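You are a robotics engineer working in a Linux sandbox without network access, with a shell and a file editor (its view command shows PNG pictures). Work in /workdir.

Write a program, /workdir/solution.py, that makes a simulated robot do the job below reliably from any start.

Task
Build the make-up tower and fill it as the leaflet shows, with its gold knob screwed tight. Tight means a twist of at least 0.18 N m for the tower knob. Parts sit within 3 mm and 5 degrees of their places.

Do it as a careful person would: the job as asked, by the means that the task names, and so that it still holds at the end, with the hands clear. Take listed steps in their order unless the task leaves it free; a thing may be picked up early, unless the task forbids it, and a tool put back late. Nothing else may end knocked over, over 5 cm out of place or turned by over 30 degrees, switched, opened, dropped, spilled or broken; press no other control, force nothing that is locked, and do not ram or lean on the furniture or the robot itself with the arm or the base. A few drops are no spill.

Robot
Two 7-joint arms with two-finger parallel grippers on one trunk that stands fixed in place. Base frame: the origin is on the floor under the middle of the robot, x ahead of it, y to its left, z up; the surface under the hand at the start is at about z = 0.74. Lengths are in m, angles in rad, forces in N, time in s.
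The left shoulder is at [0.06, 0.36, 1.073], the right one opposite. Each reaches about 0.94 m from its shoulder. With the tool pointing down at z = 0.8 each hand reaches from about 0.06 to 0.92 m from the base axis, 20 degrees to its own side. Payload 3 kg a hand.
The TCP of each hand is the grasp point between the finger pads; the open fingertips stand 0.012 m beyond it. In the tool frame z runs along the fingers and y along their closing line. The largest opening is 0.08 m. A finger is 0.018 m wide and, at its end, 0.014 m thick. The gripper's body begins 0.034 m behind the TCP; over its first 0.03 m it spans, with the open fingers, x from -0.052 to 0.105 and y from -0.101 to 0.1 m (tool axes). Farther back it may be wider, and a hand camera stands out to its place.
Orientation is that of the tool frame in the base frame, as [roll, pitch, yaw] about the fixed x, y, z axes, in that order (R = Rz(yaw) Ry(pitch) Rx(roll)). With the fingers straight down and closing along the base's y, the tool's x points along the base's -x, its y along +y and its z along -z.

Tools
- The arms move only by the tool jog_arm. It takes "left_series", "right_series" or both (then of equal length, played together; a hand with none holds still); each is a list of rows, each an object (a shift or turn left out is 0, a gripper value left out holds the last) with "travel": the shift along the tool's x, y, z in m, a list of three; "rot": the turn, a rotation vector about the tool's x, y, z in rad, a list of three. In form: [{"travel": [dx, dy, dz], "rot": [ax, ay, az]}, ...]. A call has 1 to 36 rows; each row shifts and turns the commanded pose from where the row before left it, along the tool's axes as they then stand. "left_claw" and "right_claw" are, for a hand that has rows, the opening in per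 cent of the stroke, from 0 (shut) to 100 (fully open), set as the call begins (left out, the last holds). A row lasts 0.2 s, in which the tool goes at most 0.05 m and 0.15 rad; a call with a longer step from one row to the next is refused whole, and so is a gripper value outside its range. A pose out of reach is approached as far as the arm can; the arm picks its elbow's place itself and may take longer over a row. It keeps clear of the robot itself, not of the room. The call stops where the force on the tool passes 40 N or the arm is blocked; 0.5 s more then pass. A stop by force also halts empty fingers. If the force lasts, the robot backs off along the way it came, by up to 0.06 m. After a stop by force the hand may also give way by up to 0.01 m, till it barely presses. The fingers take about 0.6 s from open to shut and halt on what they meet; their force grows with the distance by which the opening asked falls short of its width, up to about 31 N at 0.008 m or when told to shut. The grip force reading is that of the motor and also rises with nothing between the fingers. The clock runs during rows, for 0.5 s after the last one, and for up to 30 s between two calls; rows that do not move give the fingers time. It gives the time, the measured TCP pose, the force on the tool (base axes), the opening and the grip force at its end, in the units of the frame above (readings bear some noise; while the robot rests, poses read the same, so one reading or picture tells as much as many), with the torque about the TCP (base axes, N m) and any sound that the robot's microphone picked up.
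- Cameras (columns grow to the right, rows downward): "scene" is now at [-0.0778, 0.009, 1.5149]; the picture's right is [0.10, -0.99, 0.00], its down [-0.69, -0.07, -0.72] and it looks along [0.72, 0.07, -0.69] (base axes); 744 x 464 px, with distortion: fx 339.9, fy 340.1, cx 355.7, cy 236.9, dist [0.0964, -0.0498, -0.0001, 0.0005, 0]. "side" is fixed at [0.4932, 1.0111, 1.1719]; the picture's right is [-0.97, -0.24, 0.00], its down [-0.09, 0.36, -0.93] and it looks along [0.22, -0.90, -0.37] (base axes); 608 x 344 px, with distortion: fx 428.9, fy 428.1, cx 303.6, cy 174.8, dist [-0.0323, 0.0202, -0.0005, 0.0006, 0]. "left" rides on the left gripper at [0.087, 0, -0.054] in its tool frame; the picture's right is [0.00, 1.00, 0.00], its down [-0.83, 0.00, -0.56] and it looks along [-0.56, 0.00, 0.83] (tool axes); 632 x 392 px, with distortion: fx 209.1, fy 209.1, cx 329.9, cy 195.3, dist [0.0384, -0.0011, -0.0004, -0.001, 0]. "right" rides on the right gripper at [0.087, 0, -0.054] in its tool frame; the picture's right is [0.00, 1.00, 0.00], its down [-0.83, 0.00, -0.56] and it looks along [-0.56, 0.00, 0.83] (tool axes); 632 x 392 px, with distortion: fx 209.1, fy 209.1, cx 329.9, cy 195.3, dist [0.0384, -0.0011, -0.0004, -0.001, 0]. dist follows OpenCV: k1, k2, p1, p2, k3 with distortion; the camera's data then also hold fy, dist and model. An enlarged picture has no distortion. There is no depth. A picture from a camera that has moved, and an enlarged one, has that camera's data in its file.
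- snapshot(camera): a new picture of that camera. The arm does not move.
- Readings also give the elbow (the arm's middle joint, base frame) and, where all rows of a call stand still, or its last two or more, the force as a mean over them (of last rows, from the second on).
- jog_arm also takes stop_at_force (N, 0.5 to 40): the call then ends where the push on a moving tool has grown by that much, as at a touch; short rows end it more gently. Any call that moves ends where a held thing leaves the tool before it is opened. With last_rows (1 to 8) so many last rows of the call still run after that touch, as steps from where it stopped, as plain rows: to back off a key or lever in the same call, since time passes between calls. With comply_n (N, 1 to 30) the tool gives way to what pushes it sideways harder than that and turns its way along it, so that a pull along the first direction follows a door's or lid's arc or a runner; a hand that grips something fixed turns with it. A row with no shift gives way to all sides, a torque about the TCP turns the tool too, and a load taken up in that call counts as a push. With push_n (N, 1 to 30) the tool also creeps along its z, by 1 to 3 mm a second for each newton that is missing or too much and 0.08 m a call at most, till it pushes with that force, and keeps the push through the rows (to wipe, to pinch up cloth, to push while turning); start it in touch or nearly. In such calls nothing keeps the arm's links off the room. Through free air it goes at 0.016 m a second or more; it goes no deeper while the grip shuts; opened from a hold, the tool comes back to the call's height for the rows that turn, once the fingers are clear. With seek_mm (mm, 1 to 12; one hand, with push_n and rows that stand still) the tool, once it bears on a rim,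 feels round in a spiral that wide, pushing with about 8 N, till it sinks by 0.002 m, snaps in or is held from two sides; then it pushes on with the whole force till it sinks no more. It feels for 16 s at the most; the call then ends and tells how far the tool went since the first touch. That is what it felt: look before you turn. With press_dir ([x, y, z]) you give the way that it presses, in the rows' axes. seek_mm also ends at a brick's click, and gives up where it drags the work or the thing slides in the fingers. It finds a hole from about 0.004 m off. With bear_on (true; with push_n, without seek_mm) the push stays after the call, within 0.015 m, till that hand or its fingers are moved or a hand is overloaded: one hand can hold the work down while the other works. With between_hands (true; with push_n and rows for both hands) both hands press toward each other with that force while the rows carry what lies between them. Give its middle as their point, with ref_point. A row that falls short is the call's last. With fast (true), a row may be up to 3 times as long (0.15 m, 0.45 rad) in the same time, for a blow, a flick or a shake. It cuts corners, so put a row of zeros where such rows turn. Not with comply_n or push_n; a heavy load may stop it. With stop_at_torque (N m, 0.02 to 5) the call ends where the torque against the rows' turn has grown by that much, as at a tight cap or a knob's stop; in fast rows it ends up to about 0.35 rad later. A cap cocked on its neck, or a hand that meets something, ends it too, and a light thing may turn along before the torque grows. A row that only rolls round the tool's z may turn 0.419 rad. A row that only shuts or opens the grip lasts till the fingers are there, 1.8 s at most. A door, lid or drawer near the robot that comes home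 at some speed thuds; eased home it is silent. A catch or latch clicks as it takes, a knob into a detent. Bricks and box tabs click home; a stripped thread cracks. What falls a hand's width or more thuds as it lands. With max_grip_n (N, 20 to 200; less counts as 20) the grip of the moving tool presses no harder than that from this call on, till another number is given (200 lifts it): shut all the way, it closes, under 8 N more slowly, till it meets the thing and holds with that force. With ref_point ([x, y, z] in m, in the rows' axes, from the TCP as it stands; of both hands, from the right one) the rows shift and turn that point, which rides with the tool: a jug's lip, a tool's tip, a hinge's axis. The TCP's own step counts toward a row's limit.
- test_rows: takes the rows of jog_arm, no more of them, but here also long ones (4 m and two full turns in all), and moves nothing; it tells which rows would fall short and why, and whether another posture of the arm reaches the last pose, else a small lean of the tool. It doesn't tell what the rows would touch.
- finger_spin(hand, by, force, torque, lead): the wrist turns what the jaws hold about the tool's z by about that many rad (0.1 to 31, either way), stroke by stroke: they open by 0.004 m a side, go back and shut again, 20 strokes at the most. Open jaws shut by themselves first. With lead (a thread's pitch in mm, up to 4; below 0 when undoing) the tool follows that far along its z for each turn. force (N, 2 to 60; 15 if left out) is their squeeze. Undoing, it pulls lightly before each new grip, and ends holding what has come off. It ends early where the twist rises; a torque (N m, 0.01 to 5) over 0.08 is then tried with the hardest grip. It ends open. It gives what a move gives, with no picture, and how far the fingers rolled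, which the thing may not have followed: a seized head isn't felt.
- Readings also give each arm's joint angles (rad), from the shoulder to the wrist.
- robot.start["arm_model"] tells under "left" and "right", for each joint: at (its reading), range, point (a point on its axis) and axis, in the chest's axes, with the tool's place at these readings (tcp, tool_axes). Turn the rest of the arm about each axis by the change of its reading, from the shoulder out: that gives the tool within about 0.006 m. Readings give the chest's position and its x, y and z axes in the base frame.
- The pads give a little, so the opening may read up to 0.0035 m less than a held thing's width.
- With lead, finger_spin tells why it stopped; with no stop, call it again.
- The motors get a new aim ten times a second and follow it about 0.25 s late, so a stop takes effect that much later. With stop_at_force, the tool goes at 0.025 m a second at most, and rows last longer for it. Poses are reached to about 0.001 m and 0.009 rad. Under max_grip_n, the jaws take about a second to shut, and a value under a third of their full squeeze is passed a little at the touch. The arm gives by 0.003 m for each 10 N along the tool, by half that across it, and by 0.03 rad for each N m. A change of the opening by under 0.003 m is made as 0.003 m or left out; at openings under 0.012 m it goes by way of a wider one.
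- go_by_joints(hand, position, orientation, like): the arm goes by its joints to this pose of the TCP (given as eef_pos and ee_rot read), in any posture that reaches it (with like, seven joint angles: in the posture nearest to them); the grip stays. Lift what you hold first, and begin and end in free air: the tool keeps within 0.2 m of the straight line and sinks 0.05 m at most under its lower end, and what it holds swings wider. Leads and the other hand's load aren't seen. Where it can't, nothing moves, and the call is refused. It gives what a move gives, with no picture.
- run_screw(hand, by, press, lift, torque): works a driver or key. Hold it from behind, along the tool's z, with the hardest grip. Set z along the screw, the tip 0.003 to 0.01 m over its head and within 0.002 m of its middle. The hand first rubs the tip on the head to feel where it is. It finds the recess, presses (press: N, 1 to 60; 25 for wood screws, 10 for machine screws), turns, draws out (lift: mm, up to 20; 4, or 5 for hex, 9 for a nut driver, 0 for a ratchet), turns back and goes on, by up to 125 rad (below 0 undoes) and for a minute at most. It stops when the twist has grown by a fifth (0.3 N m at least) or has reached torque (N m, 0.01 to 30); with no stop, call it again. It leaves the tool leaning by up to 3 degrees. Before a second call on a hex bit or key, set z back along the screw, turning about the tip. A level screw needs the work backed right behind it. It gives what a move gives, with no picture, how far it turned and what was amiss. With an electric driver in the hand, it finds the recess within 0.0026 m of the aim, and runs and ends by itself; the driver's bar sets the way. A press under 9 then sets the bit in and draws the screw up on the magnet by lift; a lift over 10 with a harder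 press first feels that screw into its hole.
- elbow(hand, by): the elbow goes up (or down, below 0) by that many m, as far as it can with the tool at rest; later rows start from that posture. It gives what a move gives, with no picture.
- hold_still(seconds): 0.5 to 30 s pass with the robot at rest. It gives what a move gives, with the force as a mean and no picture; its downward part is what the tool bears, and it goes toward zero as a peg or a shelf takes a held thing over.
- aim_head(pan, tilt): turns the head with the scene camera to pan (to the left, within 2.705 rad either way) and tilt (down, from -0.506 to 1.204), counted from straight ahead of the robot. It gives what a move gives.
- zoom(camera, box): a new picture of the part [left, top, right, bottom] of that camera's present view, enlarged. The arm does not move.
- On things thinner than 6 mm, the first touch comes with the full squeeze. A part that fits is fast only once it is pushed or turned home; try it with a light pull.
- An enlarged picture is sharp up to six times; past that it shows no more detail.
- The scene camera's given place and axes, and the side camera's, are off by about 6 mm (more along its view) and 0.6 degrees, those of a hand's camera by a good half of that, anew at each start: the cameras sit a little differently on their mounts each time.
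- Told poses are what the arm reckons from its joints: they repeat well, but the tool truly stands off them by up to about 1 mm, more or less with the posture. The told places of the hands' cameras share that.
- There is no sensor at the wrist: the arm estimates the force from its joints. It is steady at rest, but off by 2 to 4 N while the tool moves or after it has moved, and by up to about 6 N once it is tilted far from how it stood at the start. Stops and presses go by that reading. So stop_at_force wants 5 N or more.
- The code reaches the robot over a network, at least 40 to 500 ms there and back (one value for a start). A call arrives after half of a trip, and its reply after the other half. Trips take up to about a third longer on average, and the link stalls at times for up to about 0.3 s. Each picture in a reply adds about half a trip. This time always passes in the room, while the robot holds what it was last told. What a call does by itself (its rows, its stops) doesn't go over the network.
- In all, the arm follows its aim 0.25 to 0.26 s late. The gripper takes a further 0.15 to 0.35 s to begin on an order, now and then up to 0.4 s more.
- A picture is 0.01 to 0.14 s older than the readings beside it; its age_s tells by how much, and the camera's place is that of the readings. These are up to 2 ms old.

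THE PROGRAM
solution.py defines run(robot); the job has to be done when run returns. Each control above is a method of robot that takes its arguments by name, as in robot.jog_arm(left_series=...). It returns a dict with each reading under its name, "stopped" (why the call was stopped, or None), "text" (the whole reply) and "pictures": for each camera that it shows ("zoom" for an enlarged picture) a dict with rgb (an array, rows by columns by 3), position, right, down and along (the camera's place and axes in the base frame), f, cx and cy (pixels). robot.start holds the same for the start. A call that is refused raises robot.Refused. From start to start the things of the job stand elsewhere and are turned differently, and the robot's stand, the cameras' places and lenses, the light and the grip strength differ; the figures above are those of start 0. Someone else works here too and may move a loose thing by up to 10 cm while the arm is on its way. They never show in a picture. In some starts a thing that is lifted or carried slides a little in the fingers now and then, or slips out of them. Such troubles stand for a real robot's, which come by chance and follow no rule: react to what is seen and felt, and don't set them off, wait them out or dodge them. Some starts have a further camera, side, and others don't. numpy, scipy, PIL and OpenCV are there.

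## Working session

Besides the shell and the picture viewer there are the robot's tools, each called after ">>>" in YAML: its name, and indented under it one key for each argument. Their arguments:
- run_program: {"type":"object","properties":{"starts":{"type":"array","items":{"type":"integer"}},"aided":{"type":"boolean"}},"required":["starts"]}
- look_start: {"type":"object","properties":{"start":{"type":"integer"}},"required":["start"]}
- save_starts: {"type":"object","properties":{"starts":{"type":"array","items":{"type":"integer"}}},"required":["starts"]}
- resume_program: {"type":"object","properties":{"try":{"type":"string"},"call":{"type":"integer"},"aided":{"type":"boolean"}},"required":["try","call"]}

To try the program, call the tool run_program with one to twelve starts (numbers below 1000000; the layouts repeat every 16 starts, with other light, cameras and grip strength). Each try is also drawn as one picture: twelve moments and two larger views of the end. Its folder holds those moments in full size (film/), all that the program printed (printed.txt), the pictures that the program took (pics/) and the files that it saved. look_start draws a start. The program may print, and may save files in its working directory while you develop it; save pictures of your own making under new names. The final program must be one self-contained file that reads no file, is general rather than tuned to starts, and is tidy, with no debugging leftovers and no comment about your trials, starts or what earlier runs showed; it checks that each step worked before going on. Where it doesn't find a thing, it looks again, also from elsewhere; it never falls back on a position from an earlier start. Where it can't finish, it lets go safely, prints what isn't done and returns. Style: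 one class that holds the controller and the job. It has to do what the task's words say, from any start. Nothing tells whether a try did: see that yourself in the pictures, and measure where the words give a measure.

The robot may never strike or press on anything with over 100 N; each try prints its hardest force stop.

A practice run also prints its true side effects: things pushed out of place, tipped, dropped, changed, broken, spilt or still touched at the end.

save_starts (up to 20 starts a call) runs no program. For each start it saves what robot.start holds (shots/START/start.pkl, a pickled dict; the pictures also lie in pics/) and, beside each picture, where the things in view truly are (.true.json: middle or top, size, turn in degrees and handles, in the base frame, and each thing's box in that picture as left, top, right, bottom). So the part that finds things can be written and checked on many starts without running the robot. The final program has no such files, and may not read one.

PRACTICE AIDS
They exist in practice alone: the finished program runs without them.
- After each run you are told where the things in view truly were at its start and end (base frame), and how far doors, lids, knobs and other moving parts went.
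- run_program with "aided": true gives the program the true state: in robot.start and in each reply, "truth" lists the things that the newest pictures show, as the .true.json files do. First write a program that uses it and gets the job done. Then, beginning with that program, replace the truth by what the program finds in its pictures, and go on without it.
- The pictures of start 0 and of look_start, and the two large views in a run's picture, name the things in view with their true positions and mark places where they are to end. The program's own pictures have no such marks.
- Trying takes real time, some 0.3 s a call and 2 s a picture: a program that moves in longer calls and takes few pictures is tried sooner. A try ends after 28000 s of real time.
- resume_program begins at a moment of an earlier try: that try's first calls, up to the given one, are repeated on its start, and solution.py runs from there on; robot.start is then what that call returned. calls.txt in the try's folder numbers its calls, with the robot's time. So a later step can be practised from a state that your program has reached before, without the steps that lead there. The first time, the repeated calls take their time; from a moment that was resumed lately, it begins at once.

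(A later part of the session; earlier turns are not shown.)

```bash
cd /workdir; cat src/c_room.py
```

```text
# ------------------------------------------------------------------ room for the hands

FINGERS_DOWN = np.diag([-1.0, 1.0, -1.0])
FOREIGN_HEIGHT = 300.0
ROW_SHIFT, ROW_TURN = 45.0, 0.135


def tool_axes(yaw, tilt=0.0):
    """Fingers down and closing along the level direction yaw + 90 degrees, then tilted about that."""
    return about_z(yaw) @ rotation_of([0, -tilt, 0]) @ FINGERS_DOWN


def wrist_of(hand, tool):
    """The wrist's middle, and the direction from there out to the tool's axis."""
    on_axis = tool[:3, 3] - 207 * tool[:3, 2]
    outward = on_axis - hand.shoulder
    outward = outward - (outward @ tool[:3, 2]) * tool[:3, 2]
    outward /= np.linalg.norm(outward)
    return on_axis - 88 * outward, outward


def spare_reach(hand, tool):
    return 717 - np.linalg.norm(wrist_of(hand, tool)[0] - hand.shoulder)


def wrist_roll(hand, tool):
    """The last joint's angle from the middle of its range, anticlockwise as seen from above."""
    outward = wrist_of(hand, tool)[1] @ tool[:3, :3]
    return wrap(np.arctan2(-outward[1], -outward[0]) + hand.side * QUARTER / 2)


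def wound_heading(hand, tool):
    """The tool's heading, counted on so that the wrist's stop never lies between two such headings."""
    x, y, _ = tool[:3, 3] - hand.shoulder
    near = np.arctan2(y, x) + wrist_roll(hand, tool) - hand.side * QUARTER / 2
    return near + wrap(heading(tool) - near)


def between(hand, start, goal, shares):
    """Poses on the straight way from one tool pose to another."""
    first, last = wound_heading(hand, start), wound_heading(hand, goal)
    upright = about_z(-first) @ start[:3, :3]
    tipping = vector_of(upright.T @ about_z(-last) @ goal[:3, :3])
    return [pose_of(start[:3, 3] + share * (goal[:3, 3] - start[:3, 3]),
                    about_z(first + share * (last - first)) @ upright @ rotation_of(share * tipping)) for share in shares]


def rows_needed(hand, start, goal, row_shift=ROW_SHIFT):
    first, last = wound_heading(hand, start), wound_heading(hand, goal)
    tipping = np.linalg.norm(vector_of(start[:3, :3].T @ about_z(first - last) @ goal[:3, :3]))
    return max(distance(start, goal) / row_shift, (abs(last - first) + tipping) / ROW_TURN)


def paced(hand, way, row_shift=ROW_SHIFT):
    """The poses, a row apart, in which the tool follows a way with a gentle start and stop."""
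    marks = np.cumsum([0] + [rows_needed(hand, *leg, row_shift) + 1e-9 for leg in zip(way, way[1:])])
    count = 1 if marks[-1] < 0.4 else int(np.ceil(marks[-1])) + 2
    speeds = np.minimum(1, np.minimum(1 + np.arange(count), count - np.arange(count)) / 2.5)
    places = np.interp(np.cumsum(speeds) / speeds.sum() * marks[-1], marks, np.arange(len(way)))
    legs = np.minimum(places.astype(int), len(way) - 2)
    return [between(hand, way[leg], way[leg + 1], [place - leg])[0] for place, leg in zip(places, legs)]


def box_points(xs, ys, zs, step):
    axes = [np.linspace(low, high, 1 + int(np.ceil(abs(high - low) / step))) for low, high in (xs, ys, zs)]
    points = lattice(*axes)
    return points[((points == points.min(0)) | (points == points.max(0))).any(1)]


def hand_points(gap, step=5.0):
    """Points on the outside of a hand with its camera, in the tool frame."""
    fingers = [box_points((-width, width), (side * gap / 2, side * (gap / 2 + depth)), zs, step)
               for side in (-1, 1) for width, depth, zs in ((9, 14, (-8, 12)), (10.5, 21, (-20, -8)), (10.5, 27, (-34, -20)))]
    body = [box_points(*box, 2 * step) for box in (
        ((-22, 22), (-102, 102), (-48, -34)), ((-30, 30), (-106, 106), (-100, -48)), ((-53, -22), (-45, 45), (-70, -44)),
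        ((45, 70), (-30, 30), (-70, -43)), ((70, 106), (-30, 30), (-90, -49)))]
    flange = box_points((-45, 45), (-45, 45), (-190, -110), 5 * step)
    return np.vstack([*fingers, *body, flange])


def arm_points(hand, tool, points):
    """A hand's points in the base frame, with the underside of its wrist."""
    wrist = wrist_of(hand, tool)[0]
    return np.vstack([apply(tool, points), wrist + lattice((-50, 0, 50), (-50, 0, 50), [-65])])


def uprights(things):
    """The things as upright walls: rows of the two ends on the table, the half thickness and the top."""
    rows = []
    for thing in things:
        for solid in thing.model.solids:
            top = apply(thing.pose, corners(solid))[:, 2].max()
            if solid.round:
                ends = apply(thing.pose, np.array([[*solid.at, solid.z0], [*solid.at, solid.z1]]))
                rows.append([*ends[0, :2], *ends[1, :2], solid.radius, top])
            else:
                middle = apply(thing.pose, solid.axes @ (solid.low + solid.high) / 2)[:2]
                halves = (thing.pose[:3, :3] @ solid.axes * (solid.high - solid.low) / 2).T[:, :2]
                longest, across, _ = sorted(halves, key=np.linalg.norm, reverse=True)
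                strips = cell_centres(-1, 1, 10 / max(np.linalg.norm(across), 5))
                for centre in middle + strips[:, None] * across:
                    rows.append([*(centre - longest), *(centre + longest), np.linalg.norm(across) / len(strips), top])
    return np.array(rows).reshape(-1, 6)


def foreign_uprights(cells):
    """The outline of whatever else stands on the table, as tall posts."""
    outlines = cv2.findContours(cells.astype(np.uint8), cv2.RETR_EXTERNAL, cv2.CHAIN_APPROX_NONE)[0]
    spots = [MAP_CELLS.reshape(*MAP_SHAPE, 3)[row, column, :2] for outline in outlines for column, row in outline[::3, 0]]
    return np.array([[*spot, *spot, 10, TABLE_Z + FOREIGN_HEIGHT] for spot in spots]).reshape(-1, 6)


def beyond_table_ends(table):
    """The cells to the left and right of the table, where a wall or furniture may stand."""
    near = cv2.dilate(table.astype(np.uint8), np.ones((21, 21), np.uint8)).astype(bool)
    return ~near & (np.abs(MAP_CELLS[:, 1]) > 600).reshape(MAP_SHAPE)


def sideways_gaps(points, walls):
    """The level distance from each point to each wall."""
    span = walls[:, 2:4] - walls[:, :2]
    x, y = points[:, :1] - walls[:, 0], points[:, 1:2] - walls[:, 1]
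    along = np.clip((x * span[:, 0] + y * span[:, 1]) / ((span ** 2).sum(1) + 1e-9), 0, 1)
    return np.hypot(x - along * span[:, 0], y - along * span[:, 1]) - walls[:, 4]


def walls_near(points, walls, margin):
    middle = (points.min(0) + points.max(0))[None] / 2
    return walls[sideways_gaps(middle, walls)[0] < np.linalg.norm((points - middle)[:, :2], axis=1).max() + margin]


def clearance(points, walls, most=15.0):
    """How far the points are from the walls, here and all the way straight up."""
    walls = walls_near(points, walls[walls[:, 5] > points[:, 2].min() - most], most)
    if not len(walls):
        return most
    points = points[points[:, 2] < walls[:, 5].max() + most]
    beside, above = sideways_gaps(points, walls), points[:, 2:] - walls[:, 5]
    return np.where((beside > 0) & (above > 0), np.hypot(beside, above), np.maximum(beside, above)).min(initial=most)


def lift_needed(points, walls, floor, margin=14.0):
    """How far the points must rise to pass over the walls and to stay above the floor."""
    walls = walls_near(points, walls, margin)
    rise = (walls[:, 5] + margin - points[:, 2:])[sideways_gaps(points, walls) < margin]
    return rise.max(initial=floor - points[:, 2].min())


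def awkwardness(hand, tool, points, walls):
    """What a pose costs a hand in room, reach and roll; infinite where it cannot be taken."""
    spare = min(spare_reach(hand, tool), spare_reach(hand, shifted(tool, UP * max(30, 900 - tool[2, 3]))))
    roll = abs(wrist_roll(hand, tool))
    if spare < 8 or roll > 2.6:
        return np.inf
    room = clearance(arm_points(hand, tool, points), walls)
    if room < 2.5:
        return np.inf
    return (15 - room) / 4 + max(0, 40 - spare) / 15 + 0.15 * roll ** 2


def arch_over(heights):
    """The lowest curve without dips that passes over evenly spaced heights."""
    arch = np.array(heights, float)
    for first in range(len(arch)):
        for last in range(first + 2, len(arch)):
            arch[first:last + 1] = np.maximum(arch[first:last + 1], np.linspace(heights[first], heights[last], last - first + 1))
    return arch


# ------------------------------------------------------------------ the leaflet

def step_of(kind, parent, places, depth, guide=None):
    """Parts of this kind go to the places on the parent, and slide home by depth. The guide is the
    part of the tower that the camera goes by."""
    return Record(kind=kind, parent=parent, places=places, depth=depth, guide=guide or parent)


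STEPS = [
    step_of('pot', 'base', [pose_of((*at, 12)) for at in RINGS], 7),
    step_of('divider', 'base', [pose_of((*polar(65.9, turn), 12), about_z(turn)) for turn in AXES], 10),
    step_of('column', 'base', [pose_of((0, 0, 12))], 22),
    step_of('large tier', 'base', [pose_of((0, 0, 82))], 18),
    step_of('bottle', 'large tier', [pose_of((*at, 6)) for at in RINGS], 10),
    step_of('small tier', 'large tier', [pose_of((0, 0, 62))], 42),
    step_of('knob', 'large tier', [pose_of((0, 0, 103))], 0),
    step_of('lipstick', 'small tier', [pose_of((*at, 5)) for at in CUPS], 11),
]
COUNTS = {'base': 1, 'large tier': 1, 'small tier': 1, 'rack': 1, 'divider': 4, 'column': 1, 'pot': 4,
          'lipstick': 4, 'bottle': 4, 'knob': 1}


def hold_of(tips, width, flat=False, at=(0, 0), squeeze=200):
    """Where a part is gripped: how high the fingertips stand on it, the width, shape and place of
    what they close on, and the hardest squeeze that it bears, in N."""
    return Record(tips=tips, width=width, flat=flat, at=at, squeeze=squeeze, opening=max(width + 9, 16))


HOLDS = {'base': hold_of(21.8, 16, flat=True), 'pot': hold_of(20, 43, squeeze=20), 'divider': hold_of(24, 4, flat=True),
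         'column': hold_of(49, 32), 'large tier': hold_of(65, 16, flat=True), 'bottle': hold_of(38.5, 16, squeeze=28),
         'small tier': hold_of(16.8, 30), 'knob': hold_of(3, 30), 'lipstick': hold_of(47.5, 20, squeeze=28)}
# Holds off the middle, by which a part that stands too far away is fetched nearer.
FETCHING_HOLDS = {'small tier': hold_of(6.5, 26, at=CUPS[0]), 'large tier': hold_of(7.5, 33.4, at=RINGS[0])}
TILTS = [0, 0.2, -0.2, 0.4, -0.4, 0.6, -0.6, 0.8, -0.8, 1.0, -1.0]

# How far a fit may shift and turn a part, in mm and rad.
STANDING = (6, 6, 0.3, 0.001, 0.001, 0.15)
STANDING_HIGH = (6, 6, 0.5, 0.002, 0.002, 0.1)
STANDING_STILL = (1, 1, 0.2, 0.001, 0.001, 0.01)
SEATED = (1, 1, 0.5, 0.01, 0.01, 0.05)
JUST_GRIPPED = (1, 0.1, 0.2, 0.003, 0.005, 0.02)
CARRIED = (1.5, 0.1, 3, 0.003, 0.04, 0.02)
STILL_HELD = (0.5, 0.1, 0.5, 0.003, 0.01, 0.01)


def make_thing(kind, pose):
    return Record(kind=kind, model=MODELS[kind], pose=pose)


def among(thing, things):
    return any(other is thing for other in things)


def stances_of(shape):
    """The upright poses at the table's origin in which a part is looked for."""
    lopsided = shape.period > QUARTER or shape is MODELS['small tier']
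    return [pose_of(UP * TABLE_Z, about_z(turn)) for turn in (cell_centres(0, shape.period, 0.3) if lopsided else [0])]


def grips_of(shape, hold, tilt):
    """The different tool poses, in the part's frame, in which the fingers can close on a hold with this tilt."""
    height = hold.tips + 12 * np.cos(tilt) + 9 * abs(np.sin(tilt))
    span = 0.1 if hold.flat or not shape.period else TURN if any(hold.at) else shape.period
    grips = [pose_of((*hold.at, height), tool_axes(yaw, tilt)) for yaw in np.arange(0, span - 0.01, TURN / 24)]
    inner = [solid for solid in shape.solids if not (solid.round and solid.hole > 50)]
    walls, points = uprights([Record(model=Record(solids=inner), pose=np.eye(4))]), hand_points(hold.opening)
    return [grip for grip in grips if clearance(apply(grip, points), walls) > 0.3]


def centred(hold, grip):
    """A part's pose in the tool frame once the fingers have closed on it and lined it up."""
    at = np.array([*hold.at, inverse(grip)[2, 3]])
    closing = grip[1, :3]
    lined_up = np.round(closing) if hold.flat else closing * [1, 1, 0]
    rotation = grip[:3, :3] @ rotation_of(np.cross(lined_up, closing))
    return pose_of(apply(grip, at) * [1, 0, 1] - rotation @ at, rotation)


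def turns_of(shape):
    """The turns about its own axis after which a part fits its place again."""
    return [pose_of(rotation=about_z(turn)) for turn in np.arange(0, TURN - 0.01, shape.period or TURN / 24)]
```

```bash
cd /workdir; sed -n 1,290p src/d_job.py
```

```text
# ------------------------------------------------------------------ the job

ROWS_PER_CALL = 36
FULL_OPENING = 80.0
PAD_BOX = (180, 220, 480, 380)
OVERVIEW_BOXES = [(0, 62, 350, 278), (282, 62, 632, 278)]
SEARCH_AREA = ((500, 1030), (-720, 780))

# Poses of the left hand as x, y, z and yaw; the right hand's are their mirror images.
PARKED = (450, 480, 1150, 0)
LOOKOUTS = [(580, 300, 1120, 0), (730, 200, 1080, -QUARTER), (720, 160, 1080, -3.0), (680, 450, 1080, 0)]
# The sides from which a camera is shown the base: yaw, tilt, greatest distance from the shoulder, height.
CALIBRATION_SIDES = [(0, 0.3, 700, 920), (0, 0, 760, 890), (-QUARTER, 0, 770, 890), (-3.1, -0.35, 800, 900)]

KNOB_PITCH = 1.25
KNOB_TORQUE = 0.3
MOST_SETBACKS = 25


class Setback(Exception):
    """A step did not work out; the job goes on from a new look at the table."""


class TowerBuilder:
    """Holds the robot, what is known of the table, and the steps of the job."""

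    def __init__(self, robot):
        self.robot = robot
        self.hands = [Record(name=name, side=side, part=None, grip=None, offset=np.zeros(3), calibrated=False)
                      for name, side in (('left', 1), ('right', -1))]
        self.note(robot.start)
        for hand in self.hands:
            hand.lens = lens = robot.start['pictures'][hand.name]
            axes = Rotation.from_matrix(np.array([lens['right'], lens['down'], lens['along']]).T).as_matrix()
            hand.mount = hand.told_mount = inverse(hand.tool) @ pose_of(1000 * np.array(lens['position']), axes)
            hand.shoulder = 1000 * np.add(robot.start['chest position'], robot.start['arm_model'][hand.name]['point'][0])
        self.loose, self.tower = [], []
        self.free_cells, self.foreign = None, np.zeros((0, 6))
        self.base_is_set = self.knob_is_tight = False

    # -------------------------------------------------------------- moving

    def note(self, reply):
        self.reply = reply
        for hand in self.hands:
            axes = Rotation.from_euler('xyz', reply[hand.name + '_ee_rot']).as_matrix()
            hand.tool = pose_of(1000 * np.array(reply[hand.name + '_eef_pos']) - hand.offset, axes)
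            hand.gap = 1000 * reply[hand.name + '_finger_gap']

    def jog(self, hand, poses, opening=None, **options):
        """Takes the tool through the poses, a row for each. Tells whether nothing stopped it."""
        if opening is not None:
            options[hand.name + '_claw'] = 100 * opening / FULL_OPENING
        steps = [inverse(before) @ after for before, after in zip([hand.tool, *poses], poses)]
        rows = [{'travel': (step[:3, 3] / 1000).tolist(), 'rot': vector_of(step[:3, :3]).tolist()} for step in steps]
        for first in range(0, len(rows), ROWS_PER_CALL):
            self.note(self.robot.jog_arm(**{hand.name + '_series': rows[first:first + ROWS_PER_CALL]}, **options))
            DEV.jog(self, hand, poses[min(len(poses), first + ROWS_PER_CALL) - 1], len(rows), options)  #DEV
            if self.reply['stopped']:
                return False
        return True

    def move(self, hand, waypoints, row_shift=ROW_SHIFT, **options):
        """Goes straight from waypoint to waypoint, slowing down at each."""
        poses = [hand.tool]
        for waypoint in waypoints:
            poses += paced(hand, [poses[-1], waypoint], row_shift)
        return self.jog(hand, poses[1:], **options)

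    def set_opening(self, hand, opening):
        self.jog(hand, [hand.tool], opening)

    def rest(self):
        self.note(self.robot.hold_still(seconds=0.5))

    def travel(self, hand, goal, opening=None):
        """Goes up and across, over all that is in the way, to the goal or as near above it as is safe."""
        points = hand_points(max(hand.gap, opening or 0), 12)
        if hand.part:
            points = np.vstack([points, apply(hand.grip, np.vstack([hand.part.model.hull, hand.part.model.skin[:, :3]]))])
        walls = self.walls()
        still_out = [kind for kind in HOLDS if sum(part.kind == kind for part in self.tower) < COUNTS[kind]]
        floor = TABLE_Z + 12 + max((MODELS[kind].height for kind in still_out), default=0)
        way = between(hand, hand.tool, goal, np.linspace(0, 1, 2 + int(2 * rows_needed(hand, hand.tool, goal))))
        heights = [pose[2, 3] + max(0, lift_needed(arm_points(hand, pose, points), walls, floor)) for pose in way]
        way = [shifted(pose, UP * (height - pose[2, 3])) for pose, height in zip(way, arch_over(heights))]
        rising = paced(hand, [hand.tool, way[0]], 30) if way[0][2, 3] > hand.tool[2, 3] + 1 else []
        if not self.jog(hand, rising + paced(hand, way), opening):
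            raise Setback(f'the {hand.name} hand was stopped on its way: {self.reply["stopped"]}')
        if distance(hand.tool, way[-1]) > 15:
            raise Setback(f'the {hand.name} hand fell short')

    def lower(self, hand, goal):
        """Goes over the goal and then down to it, feeling for anything in the way."""
        above = shifted(goal, UP * max(0, hand.tool[2, 3] - goal[2, 3]))
        if not self.move(hand, [above, goal], 12, stop_at_force=9):
            raise Setback(f'the {hand.name} hand was stopped on its way down: {self.reply["stopped"]}')

    def settle(self, hand, goal, within=0.35):
        """Corrects what is left of the way to the goal."""
        for _ in range(4):
            error = inverse(hand.tool) @ goal
            if np.linalg.norm((goal - hand.tool)[:2, 3]) < within and np.linalg.norm(vector_of(error[:3, :3])) < 0.008:
                return
            self.jog(hand, [*paced(hand, [hand.tool, goal], 10), goal, goal])

    def go_to_station(self, hand, station):
        x, y, z, yaw = station
        goal = pose_of((x, hand.side * y, z), tool_axes(hand.side * yaw))
        if distance(hand.tool, goal) > 20:
            self.travel(hand, goal, None if hand.part else FULL_OPENING)

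    def make_way_for(self, hand):
        for other in self.hands:
            if other is not hand:
                self.go_to_station(other, PARKED)

    # -------------------------------------------------------------- looking

    def zoom(self, hand, box):
        picture = self.robot.zoom(camera=hand.name, box=[float(side) for side in box])['pictures']['zoom']
        return make_view(picture, hand)

    def look(self, hand, points):
        """An enlarged picture of these points."""
        self.rest()
        seen = apply(inverse(hand.tool @ hand.mount), points)
        rays = np.clip(seen[:, :2] / np.maximum(seen[:, 2:], 5), -1.6, 1.6)
        lens = hand.lens
        pixels = rays * (1 + lens['dist'][0] * (rays ** 2).sum(1, keepdims=True)) * lens['f'] + [lens['cx'], lens['cy']]
        size = np.array(lens['rgb'].shape[1::-1])
        low, high = np.clip([pixels.min(0) - 8, pixels.max(0) + 8], 0, size)
        half = np.maximum(high - low, size / 6) / 2
        middle = np.clip((low + high) / 2, half, size - half)
        return self.zoom(hand, [*(middle - half), *(middle + half)])

    def look_at(self, hand, thing):
        return self.look(hand, apply(thing.pose, thing.model.hull))

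    def overview(self, lookout):
        """Views of the table from both hands; they take turns at the lookouts that lie close together."""
        views = []
        for hand in self.hands:
            for other in self.hands[::-1] if hand is self.hands[0] else self.hands:
                self.go_to_station(other, lookout if other is hand or lookout is LOOKOUTS[0] else PARKED)
            self.rest()
            views += [self.zoom(hand, box) for box in OVERVIEW_BOXES]
        return views

    def things(self, but=None):
        return [thing for thing in self.tower + self.loose if thing is not but]

    def in_sight(self, but=None):
        """All things that can hide others, with those in the hands."""
        held = [make_thing(hand.part.kind, hand.tool @ hand.grip) for hand in self.hands if hand.part not in (None, but)]
        return self.things(but) + held

    def walls(self, but=None):
        return np.vstack([uprights(self.things(but)), self.foreign])

    def part(self, kind):
        """The tower's part of this kind."""
        return next(part for part in self.tower if part.kind == kind)

    def refit(self, thing, views, freedom, reaches=(6, 3, 2, 1.2, 0.7, 0.5)):
        """Fits a thing anew and, if it is in the tower, moves the whole tower with it."""
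        freedom = np.array(freedom) * [1, 1, 1, 1, 1, thing.model.period > 0]
        fit = fit_edges(thing.model, thing.pose, views, self.in_sight(thing), freedom, reaches)
        DEV.fit(self, 'refit', thing, views, fit)  #DEV
        if fit.support < 0.4 or fit.count < 15:
            raise Setback(f'the {thing.kind} is not where it was')
        motion = fit.pose @ inverse(thing.pose)
        for moved in self.tower if among(thing, self.tower) else [thing]:
            moved.pose = motion @ moved.pose

    def check_surroundings(self, hand, spot):
        """Makes sure that nothing has been moved near the spot."""
        view = self.look(hand, spot + lattice((-170, 0, 170), (-170, 0, 170), [0]))
        for thing in self.loose:
            if thing.kind != 'rack' and np.linalg.norm((thing.pose[:3, 3] - spot)[:2]) < 240:
                score = colour_score(thing.model, thing.pose, [view], [explained(view, self.in_sight(thing))])
                DEV.around(thing, score)  #DEV
                if score < -0.15:
                    raise Setback(f'a {thing.kind} has been moved')

    # -------------------------------------------------------------- finding the parts

    def calibrate(self):
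        """Finds how the hands' cameras sit on their mounts, from their own pads and from the base."""
        views = self.overview(LOOKOUTS[0])
        for hand in self.hands:
            if not hand.calibrated:
                hand.pads = [self.zoom(hand, PAD_BOX)]
                rough_mount(hand, hand.pads)
                hand.table_colour = table_colour([view for view in views if view.hand is hand])
        shape = MODELS['base']
        places = likely_places(shape, stances_of(shape), SEARCH_AREA, views, [explained(view, []) for view in views])
        if not places:
            raise Setback('the base is not to be seen')
        pose = fit_any_turn(shape, places[0][1], views, []).pose
        for hand in self.hands:
            if not hand.calibrated:
                self.make_way_for(hand)
                fit = fit_mount(hand, hand.pads, self.circle_round(hand, pose), shape, pose, [], (10, 6, 3, 2, 1.2, 0.7, 0.5, 0.5))
                DEV.say('calibrated', hand.name, fit.support, fit.pose[:3, 3], (inverse(hand.told_mount) @ hand.mount)[:3, 3])  #DEV
                if fit.support < 0.45:
                    raise Setback(f'the {hand.name} camera does not see the base where it was')
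                known = any(other.calibrated for other in self.hands) and distance(pose, fit.pose) < 3
                pose = pose_of((*(pose if known else fit.pose)[:2, 3], TABLE_Z), fit.pose[:3, :3])
                hand.calibrated, hand.offset = True, (fit.pose - pose)[:3, 3]
                self.note(self.reply)

    def circle_round(self, hand, pose):
        """Views of the base from several sides."""
        x, y, _ = pose[:3, 3] - hand.shoulder
        bearing, views = np.arctan2(y, x), []
        for yaw, tilt, farthest, height in CALIBRATION_SIDES:
            spot = hand.shoulder[:2] + polar(min(np.hypot(x, y), farthest), bearing)
            self.travel(hand, pose_of((*spot, height), tool_axes(bearing + hand.side * yaw, tilt)))
            views.append(self.look(hand, apply(pose, MODELS['base'].hull)))
        return views

    def survey(self):
        """Finds all the parts, from as many sides as it takes, and maps the table."""
        views = []
        for lookout in LOOKOUTS:
            views += self.overview(lookout)
            self.recognise(views)
            DEV.survey(self, views)  #DEV
            if not self.missing():
                break
        table, foreign = map_table(views, self.things())
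        self.free_cells = table & ~foreign
        self.foreign = foreign_uprights(foreign | beyond_table_ends(table))
        DEV.map(self, table, foreign)  #DEV

    def missing(self):
        """The kinds of part that are not all accounted for, with the number that lack."""
        lacking = {kind: count - sum(thing.kind == kind for thing in self.in_sight()) for kind, count in COUNTS.items()}
        return {kind: count for kind, count in lacking.items() if count > 0}

    def recognise(self, views):
        remembered, self.loose = self.loose, []
        for kind, count in self.missing().items():
            shape = self.rack_as_left(remembered) if kind == 'rack' else MODELS[kind]
            if kind == 'divider':
                self.adopt_racked(count, views)
                continue
            count -= self.adopt(kind, shape, [thing.pose for thing in remembered if thing.kind == kind], count, views)
            if count:
                places = likely_places(shape, stances_of(shape), SEARCH_AREA, views, self.masks(views))
                self.adopt(kind, shape, [pose for _, pose in places[:count + 4]], count, views)

    @staticmethod
    def rack_as_left(things):
        """The model of the rack with the dividers that it held among these things."""
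        racks, dividers = ([thing.pose for thing in things if thing.kind == kind] for kind in ('rack', 'divider'))
        return loaded_rack([place for place in RACK_PLACES
                            if not racks or any(distance(racks[0] @ pose_of(place), pose) < 10 for pose in dividers)])

    def masks(self, views, more=()):
        """The pixels that tell nothing about a further part."""
        return [explained(view, [*self.in_sight(), *more]) for view in views]

    def adopt(self, kind, shape, poses, most, views):
        """Takes those of the poses at which the views bear a part out, the best first. Gives their number."""
        fits = [fit_any_turn(shape, pose, views, self.in_sight()) for pose in poses if self.has_room(shape, pose)]
        for adopted in range(most):
            masks = self.masks(views) if fits else []
            fits = [fit for fit in fits if self.has_room(shape, fit.pose)]
            for fit in fits:
                fit.colour = colour_score(shape, fit.pose, views, masks)
            likely = [fit for fit in fits if fit.colour > 0.2 and fit.support > 0.4 and fit.colour + fit.support > 0.9]
            DEV.adopt(kind, fits, likely, adopted == most - 1)  #DEV
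            if not likely:
                return adopted
            self.loose.append(make_thing(kind, max(likely, key=lambda fit: fit.colour + fit.support).pose))
        return most

    def adopt_racked(self, most, views):
        """Takes the dividers that the views show in the rack."""
        dividers = [make_thing('divider', rack.pose @ pose_of(place)) for rack in self.loose if rack.kind == 'rack' for place in RACK_PLACES]
        scores = [colour_score(divider.model, divider.pose, views, self.masks(views, dividers[:i] + dividers[i + 1:]))
                  for i, divider in enumerate(dividers)]
        DEV.lines.append('div' + str(np.round(scores, 2)))  #DEV
        self.loose += [dividers[i] for i in np.argsort(scores)[::-1][:most] if scores[i] > 0.1]

    def has_room(self, shape, pose):
```

```bash
cd /workdir; sed -n 290,560p src/d_job.py; cat dev/devlog.py dev/rl.py dev/sub.py dev/off.py
```

```text
    def has_room(self, shape, pose):
        core = apply(pose, shape.centre + 0.6 * (shape.hull - shape.centre))
        return clearance(np.vstack([core, apply(pose, shape.centre)]), uprights(self.things())) > 0

    # -------------------------------------------------------------- choosing grips and places

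    def plan(self, thing, goals, fetching=False, ignored=()):
        """The hand, the grip and the poses in which a thing is best taken and put at one of the goals."""
        turns = turns_of(thing.model)
        walls = np.vstack([uprights([other for other in self.things(thing) if not among(other, ignored)]), self.foreign])
        takes, puts = [thing.pose @ turn for turn in turns], [goal @ turn for goal in goals for turn in turns]
        holds = [(HOLDS[thing.kind], 0)] + [(hold, 6) for kind, hold in FETCHING_HOLDS.items() if fetching and kind == thing.kind]
        best = Record(cost=np.inf)
        for (hold, surcharge), tilt in product(holds, TILTS if fetching or thing.kind != 'knob' else [0]):
            points = hand_points(hold.opening)
            for grip, hand in product(grips_of(thing.model, hold, tilt), self.hands):
                cost, chosen = surcharge + 8 * abs(tilt), []
                for poses in (takes, puts):
                    if poses and cost < best.cost:
                        costs = [awkwardness(hand, pose @ grip, points, walls) for pose in poses]
                        cost, chosen = cost + min(costs), chosen + [poses[np.argmin(costs)]]
                if puts and cost < best.cost:
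                    best = Record(cost=cost, thing=thing, hand=hand, hold=hold, grip=grip, take=chosen[0], put=chosen[1])
        return best

    def in_the_way_of(self, thing, goals):
        """The loose parts that keep the hands from taking a thing to one of the goals."""
        movable = [other for other in self.loose if other is not thing and other.kind not in ('rack', 'divider')]
        movable.sort(key=lambda other: min(distance(other.pose, pose) for pose in [thing.pose, *goals]))
        for count in range(1, 5):
            plan = self.plan(thing, goals, ignored=movable[:count])
            if plan.cost < np.inf:
                points = [arm_points(plan.hand, pose @ plan.grip, hand_points(plan.hold.opening)) for pose in (plan.take, plan.put)]
                return [other for other in movable[:count] if clearance(np.vstack(points), uprights([other])) < 2.5]
        return []

    def table_room(self):
        """For each cell of the map, how far it is from the table's edge and from foreign things."""
        cells = np.pad(self.free_cells, 1).astype(np.uint8)
        return cv2.distanceTransform(cells, cv2.DIST_L2, 5)[1:-1, 1:-1].ravel() * MAP_STEP

    def free_spots(self, thing, keep_clear=()):
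        """Poses on the table, the nearest first, where a thing can stand well apart from all else."""
        spots = MAP_CELLS[self.table_room() > thing.model.radius + 45]
        spots = spots[(spots[:, :2] // MAP_STEP % 4 == 0).all(1)]
        gaps = sideways_gaps(spots, np.vstack([self.walls(thing), *keep_clear])).min(1) - thing.model.radius
        spots, gaps = spots[gaps > 25], gaps[gaps > 25]
        farness = np.min([np.linalg.norm((spots - hand.shoulder)[:, :2], axis=1) for hand in self.hands], axis=0)
        costs = np.linalg.norm(spots - thing.pose[:3, 3], axis=1) + 5 * np.maximum(0, 70 - gaps) + 5 * np.maximum(0, farness - 740)
        return [pose_of(spot) for spot in spots[np.argsort(costs)[:4]]]

    def choose_work_place(self, base):
        """Where both hands reach all of the tower and the least has to be put aside. Gives that too."""
        spots = MAP_CELLS[self.table_room() > base.model.radius + 10]
        others = self.things(base)
        gaps = np.array([sideways_gaps(spots, uprights([thing])).min(1) for thing in others]) - base.model.radius
        farness = np.max([np.linalg.norm((spots - hand.shoulder)[:, :2], axis=1) for hand in self.hands], axis=0)
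        trouble = np.array([{'rack': 1000, 'large tier': 3}.get(thing.kind, 1) for thing in others])
        costs = np.maximum(0, farness - 715) / 22 + trouble @ (gaps < 22) + 0.004 * np.maximum(0, 60 - gaps).sum(0)
        best = costs.argmin()
        return pose_of(spots[best]), [thing for thing, gap in zip(others, gaps[:, best]) if gap < 22]

    # -------------------------------------------------------------- taking and placing

    def pick(self, plan):
        """Takes a thing as planned and measures how it sits in the fingers."""
        hand, thing, grip = plan.hand, plan.thing, plan.grip
        DEV.plan(self, plan)  #DEV
        thing.pose, hand.hold, opening = plan.take, plan.hold, plan.hold.opening
        self.make_way_for(hand)
        views = []
        if thing.kind == 'divider':
            sides = [thing.pose @ grip @ pose_of((0, aside, 0)) for aside in (-70, 70)]
            self.travel(hand, max(sides, key=lambda side: spare_reach(hand, side)), opening)
            views.append(self.look_at(hand, thing))
        self.travel(hand, thing.pose @ grip, opening)
        self.check_surroundings(hand, thing.pose[:3, 3])
        self.refit(thing, [*views, self.look_at(hand, thing)], STANDING)
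        self.lower(hand, thing.pose @ grip)
        self.refit(thing, [*views, self.look_at(hand, thing)], STANDING_STILL, (3, 2, 1.2, 0.7, 0.5))
        self.settle(hand, thing.pose @ grip, 0.8)
        self.jog(hand, [hand.tool], 0, max_grip_n=plan.hold.squeeze)
        if not -3.8 < hand.gap - plan.hold.width < 1.5:
            raise Setback(f'the fingers did not close on the {thing.kind}')
        self.loose = [other for other in self.loose if other is not thing]
        hand.part, hand.grip = thing, centred(plan.hold, inverse(hand.tool) @ thing.pose)
        self.measure_grip(hand, self.look_at(hand, thing), JUST_GRIPPED)

    def measure_grip(self, hand, view, freedom, reaches=(2, 1.2, 0.7, 0.5, 0.5)):
        part = hand.part
        part.pose = hand.tool @ hand.grip
        frame = pose_of(hand.tool[:3, 3], about_z(heading(hand.tool)))
        freedom = np.array(freedom) * [1, 1, 1, 1, 1, part.model.period > 0]
        fit = fit_edges(part.model, part.pose, [view], self.things(), freedom, reaches, frame)
        DEV.fit(self, 'grip', part, [view], fit, frame)  #DEV
        if fit.support < 0.4:
            raise Setback(f'the {part.kind} does not sit in the fingers as it should')
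        hand.grip = inverse(hand.tool) @ fit.pose

    def bring(self, hand, goal, depth, guide=None):
        """Brings the held part to just above its place, which moves with the guide. Gives the place."""
        kind = hand.part.kind
        self.travel(hand, goal @ inverse(hand.grip))
        self.check_surroundings(hand, goal[:3, 3])
        if guide:
            place = inverse(guide.pose) @ goal
            self.refit(guide, [self.look_at(hand, guide)], STANDING_HIGH)
            goal = guide.pose @ place
        self.measure_grip(hand, self.look(hand, apply(hand.tool @ hand.grip, MODELS[kind].hull)), CARRIED, (8, 4, 2, 1.2, 0.7, 0.5, 0.5))
        self.lower(hand, shifted(goal, UP * (depth + 3)) @ inverse(hand.grip))
        return self.aim(hand, goal, depth, guide)

    def aim(self, hand, goal, depth, guide):
        """Looks at the held part and its place together and lines them up. Gives the place."""
        points = apply(hand.tool @ hand.grip, hand.part.model.hull)
        if guide:
            edges = apply(guide.pose, guide.model.edges[:, :3])
            points = np.vstack([points, edges[np.linalg.norm((edges - goal[:3, 3])[:, :2], axis=1) < hand.part.model.radius + 45]])
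        view = self.look(hand, points)
        self.measure_grip(hand, view, STILL_HELD)
        if guide:
            place = inverse(guide.pose) @ goal
            self.refit(guide, [view], STANDING_STILL, (2, 1.2, 0.7, 0.5))
            goal = guide.pose @ place
        self.settle(hand, shifted(goal, UP * (depth + 3)) @ inverse(hand.grip))
        return goal

    def press(self, hand, goal, beyond=5.0, force=10):
        """Lowers the held part till it bears. Gives how far it then stands above its place."""
        way = (hand.tool @ hand.grip)[2, 3] - goal[2, 3] + beyond
        self.move(hand, [shifted(hand.tool, -UP * way)], 2, stop_at_force=force)
        proud = (hand.tool @ hand.grip)[2, 3] - goal[2, 3]
        DEV.press(self, hand, goal)  #DEV
        return proud

    def release(self, hand):
        """Lets go of the held part, which counts as loose until it is seen in its place."""
        part = hand.part
        part.pose = hand.tool @ hand.grip
        self.set_opening(hand, hand.hold.opening)
        hand.part = None
        self.loose.append(part)
        return part

    def put_on_table(self, hand, goal):
        self.bring(hand, goal, 0)
        self.press(hand, goal, 10)
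        part = self.release(hand)
        self.travel(hand, hand.tool)
        part.pose = pose_of((*part.pose[:2, 3], TABLE_Z), about_z(heading(part.pose)))
        self.refit(part, [self.look_at(hand, part)], STANDING)

    def put_in_tower(self, hand, goal, step):
        guide = self.part(step.guide)
        goal = self.bring(hand, goal, step.depth, guide)
        for attempt in range(4):
            if self.press(hand, goal, 12 if step.kind == 'knob' else 5) < 1.5:
                break
            self.move(hand, [shifted(goal, UP * (step.depth + 3)) @ inverse(hand.grip)], 10)
            goal = self.aim(hand, goal, step.depth, guide)
        else:
            raise Setback(f'the {step.kind} does not go into its place')
        if step.kind == 'knob':
            self.tighten(hand)
            goal = shifted(goal, -UP * 11)
        part = self.release(hand)
        self.travel(hand, hand.tool)
        part.pose = goal
        self.refit(part, [self.look_at(hand, part)], SEATED, (3, 2, 1.2, 0.7, 0.5))
        if distance(part.pose, goal) > 2 or lean(part.pose) > 0.07:
            raise Setback(f'the {step.kind} does not sit in its place')
        self.loose.pop()
        self.tower.append(part)

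    def tighten(self, hand):
        for _ in range(4):
            self.note(self.robot.finger_spin(hand=hand.name, by=25, force=25, torque=KNOB_TORQUE, lead=KNOB_PITCH))
            DEV.say('spin', hand.tool[:3, 3], hand.gap, self.reply['stopped'], self.reply['text'][:500])  #DEV
            if 'twist' in self.reply['text'] or 'tight' in self.reply['text']:
                break

    # -------------------------------------------------------------- the leaflet's steps

    def put_aside(self, thing, keep_clear=()):
        """Stands a thing on a free spot within easy reach. Tells whether there was a way to."""
        plan = self.plan(thing, self.free_spots(thing, keep_clear), fetching=True)
        if plan.cost < np.inf:
            self.pick(plan)
            self.put_on_table(plan.hand, plan.put)
        return plan.cost < np.inf

    def prepare(self, things, goals):
        """A plan that takes one of the things to one of the goals; first moves what makes that impossible."""
        for _ in range(4):
            plan = min((self.plan(thing, goals) for thing in things), key=lambda plan: plan.cost)
            if plan.cost < np.inf:
                return plan
            keep_clear = [np.array([[*pose[:2, 3], *pose[:2, 3], 130, TABLE_Z] for pose in (things[0].pose, *goals)])]
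            if not any(self.put_aside(thing, keep_clear) for thing in [*self.in_the_way_of(things[0], goals), things[0]]):
                if not any(self.put_aside(thing, keep_clear) for thing in self.in_the_way_of(things[0], self.free_spots(things[0]))):
                    break
        raise Setback(f'there is no way to take the {things[0].kind} to its place')

    def set_base(self):
        """Clears a work place and stands the base there."""
        base = self.loose_of('base')[0]
        place, in_the_way = self.choose_work_place(base)
        DEV.say('work place', place[:3, 3], [thing.kind for thing in in_the_way])  #DEV
        for thing in in_the_way:
            if not self.put_aside(thing, [uprights([make_thing('base', place)])]):
                raise Setback(f'the {thing.kind} cannot be put aside')
        plan = self.prepare([base], [place])
        self.pick(plan)
        self.put_on_table(plan.hand, plan.put)
        self.tower.append(self.loose.pop())

    def loose_of(self, kind):
        things = [thing for thing in self.loose if thing.kind == kind]
        if not things:
            raise Setback(f'no {kind} is to be seen')
        return things

    def open_places(self, step):
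        places = [self.part(step.parent).pose @ place for place in step.places]
        return [place for place in places if not any(part.kind == step.kind and distance(part.pose, place) < 20 for part in self.tower)]

    def add(self, step):
        """Puts one more part of a step into the tower."""
        plan = self.prepare(self.loose_of(step.kind), self.open_places(step))
        self.pick(plan)
        self.put_in_tower(plan.hand, plan.put, step)

    def work(self):
        if not all(hand.calibrated for hand in self.hands):
            self.calibrate()
        self.survey()
        if not self.tower:
            self.set_base()
        for step in STEPS:
            while self.open_places(step):
                self.add(step)

    def recover(self):
        for hand in self.hands:
            if hand.part:
                self.release(hand)
            else:
                self.set_opening(hand, min(FULL_OPENING, hand.gap + 9))

    def build(self):
        for _ in range(MOST_SETBACKS):
            try:
                self.work()
                break
            except Setback as setback:
                print(f'Setback: {setback}.')
                if DEV.setback(self, setback): break  #DEV
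                self.recover()
        for hand in self.hands:
            self.go_to_station(hand, PARKED)


def run(robot):
    DEV.begin(robot)  #DEV
    TowerBuilder(robot).build()


import pickle, time, atexit
class Dev:
    def __init__(s): s.log=[]; s.t=0; s.n=0; s.calls=0; s.stop=True; s.lines=[]
    def begin(s,robot):
        np.set_printoptions(suppress=True,linewidth=200,precision=2)
        s.f=open('log.txt','w'); s.pk=open('fits.pkl','wb'); s.t0=time.time()
        for name in ('jog_arm','zoom','hold_still','finger_spin','test_rows'):
            def wrapped(fn=getattr(robot,name),**kw):
                s.calls+=1; r=fn(**kw); s.t=r.get('time',s.t) or s.t
                if 'zoom' in r.get('pictures',{}): r['pictures']['zoom']['call']=s.calls
                return r
            setattr(robot,name,wrapped)
    def say(s,*a):
        print(f'[{s.calls} {s.t:.0f}'+(f' real {time.time()-s.t0:.0f}]' if a[0]=='PICK' else ']'),*[f'{x:.2f}' if isinstance(x,float) else x for x in a],file=s.f); s.f.flush()
    def dump(s,**d): pickle.dump(dict(d,call=s.calls),s.pk); s.pk.flush()
    def view(s,v): return dict(hand=v.hand.name,tool=v.tool,gap=v.gap,mount=v.hand.mount,focal=v.focal,centre=v.centre,call=v.call,colour=v.hand.table_colour)
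    def jog(s,b,hand,goal,n,opt):
        e=inverse(goal)@hand.tool
        s.say('  jog',hand.name[0],n,goal[:3,3].round(),'err',(hand.tool-goal)[:3,3],(1000*vector_of(e[:3,:3])).round(),'F',np.array(b.reply[hand.name+'_force']),'gap',hand.gap,{k[-4:]:round(v,1) for k,v in opt.items()},b.reply['stopped'] or '')
    def fit(s,b,tag,thing,views,fit,frame=None):
        R=(frame if frame is not None else pose_of(rotation=about_z(heading(views[-1].tool))))[:3,:3]
        s.say(' ',tag,thing.kind,'d',(fit.pose-thing.pose)[:3,3]@R,(1000*vector_of(fit.pose[:3,:3]@thing.pose[:3,:3].T)@R).round(),'z',fit.pose[2,3],'sup',float(fit.support),fit.count)
        s.dump(tag=tag,kind=thing.kind,before=thing.pose,pose=fit.pose,support=fit.support,views=[s.view(v) for v in views],others=[(t.kind,t.pose) for t in b.in_sight(thing)])
    def around(s,thing,score):
        if score<0.15: s.say('  around',thing.kind,thing.pose[:2,3].round(),float(score))
    def adopt(s,kind,fits,likely,last):
        if likely:
            b=max(likely,key=lambda f:f.colour+f.support); s.lines.append(f'{kind[:3]}{b.colour*100:.0f}/{b.support*100:.0f}'); fits=[f for f in fits if f is not b]
        if fits and (last or not likely):
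            b=max(fits,key=lambda f:f.colour+f.support); s.lines.append(f'({"" if likely else kind[:3]}{b.colour*100:.0f}/{b.support*100:.0f})')
    def survey(s,b,views):
        s.say('survey',' '.join(s.lines),'missing',b.missing()); s.lines=[]
        s.dump(tag='survey',views=[s.view(v) for v in views],loose=[(t.kind,t.pose) for t in b.loose],tower=[(t.kind,t.pose) for t in b.tower])
    def map(s,b,table,foreign): s.dump(tag='map',table=table,foreign=foreign)
    def plan(s,b,p):
        s.say('PICK',p.thing.kind,p.hand.name,p.take[:3,3].round(),'->',p.put[:3,3].round(),'cost',float(p.cost),'tilt',float(np.arccos(np.clip(-p.grip[2,2],-1,1))),'yaws',float(heading(p.take@p.grip)),float(heading(p.put@p.grip)))
    def press(s,b,hand,goal):
        now=hand.tool@hand.grip; R=about_z(heading(hand.tool))
        s.say(' PRESS',hand.part.kind,(now-goal)[:3,3]@R,(1000*vector_of(now[:3,:3]@goal[:3,:3].T)@R).round(),'F',np.array(b.reply[hand.name+'_force'])@R)
    def setback(s,b,e):
        s.say('SETBACK',e); s.n+=1; return s.n>DEV_SETBACKS
DEV=Dev(); DEV_SETBACKS=0
_make_view=make_view
def make_view(picture,hand):
    v=_make_view(picture,hand); v.call=picture.get('call'); return v
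exec(open('/workdir/dev/off.py').read())
import glob,json,os
from PIL import Image
class Run:
    def __init__(s,name):
        s.d=glob.glob(f'/workdir/runs/{name}')[0]; s.L=[]; f=open(s.d+'/fits.pkl','rb')
        while True:
            try: s.L.append(pickle.load(f))
            except Exception: break
        calls=[l.split() for l in open(s.d+'/calls.txt')]; z=[int(c[0]) for c in calls if c and c[0].isdigit() and 'zoom' in c]
        pics=sorted(glob.glob(s.d+'/pics/*_zoom.png'),key=lambda p:int(os.path.basename(p).split('_')[0])); s.pic=dict(zip(z,pics)); s.H=newhands()
    def view(s,d):
        h=s.H[d['hand']]; h.mount=d['mount']; h.table_colour=d['colour']; h.tool=d['tool']; h.gap=d['gap']; rgb=np.array(Image.open(s.pic[d['call']]).convert('RGB'))
        v=make_view(dict(rgb=rgb,f=d['focal'],cx=d['centre'][0]+.5,cy=d['centre'][1]+.5,call=d['call']),h); v.rgb=rgb; return v
    def at(s,call,tag=None): return [e for e in s.L if e['call']==call and tag in(None,e['tag'])][0]
    def show(s,e,i=-1,r=16):
        v=s.view(e['views'][i]); t=make_thing(e['kind'],e['pose']); im=v.rgb.copy()
        P,T,sg=edge_samples(v,t.model,t.pose,[make_thing(*o) for o in e['others']])
        if len(P)>3:
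            for u,h in zip(project(v,P)[0],edge_equations(v,P,T,sg,0.5)[3]): cv2.circle(im,tuple(np.round(u*16).astype(int)),r,(0,200,255) if h else (255,0,0),-1,cv2.LINE_AA,4)
        return im
def sub(p,a,b,n=1):
    s=open(p).read(); assert a in s,(p,a); open(p,'w').write(s.replace(a,b,n))
def cut(p,a,b,new):
    s=open(p).read(); i=s.index(a); j=s.index(b,i) if b else len(s); open(p,'w').write(s[:i]+new+s[j:])
A,B,C,D=[f'/workdir/src/{f}.py' for f in ('a_shapes','b_vision','c_room','d_job')]
exec(open('/workdir/dev/lib.py').read())
exec(compile(open('/workdir/src/d_job.py').read(),'d_job','exec'))
exec(open('/workdir/dev/devlog.py').read())
DEV.f=sys.stdout; DEV.dump=lambda **d:None
def fake(H):
    b=TowerBuilder.__new__(TowerBuilder); b.hands=list(H.values())
    for h in b.hands: h.part=None
    b.loose=[]; b.tower=[]; b.foreign=np.zeros((0,6)); return b
def mapimg(table,foreign,things):
    im=np.zeros((*MAP_SHAPE,3),np.uint8); im[table]=(90,140,90); im[foreign]=(255,60,60); im=cv2.resize(im,None,fx=2,fy=2,interpolation=0)
    for t in things:
        for w in uprights([t]):
            p=lambda x,y:(int((y+800)/2.5),int((x-450)/2.5)); cv2.line(im,p(*w[:2]),p(*w[2:4]),(255,255,255),max(1,int(w[4]/1.25)))
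    return im[::-1,::-1].copy()
```

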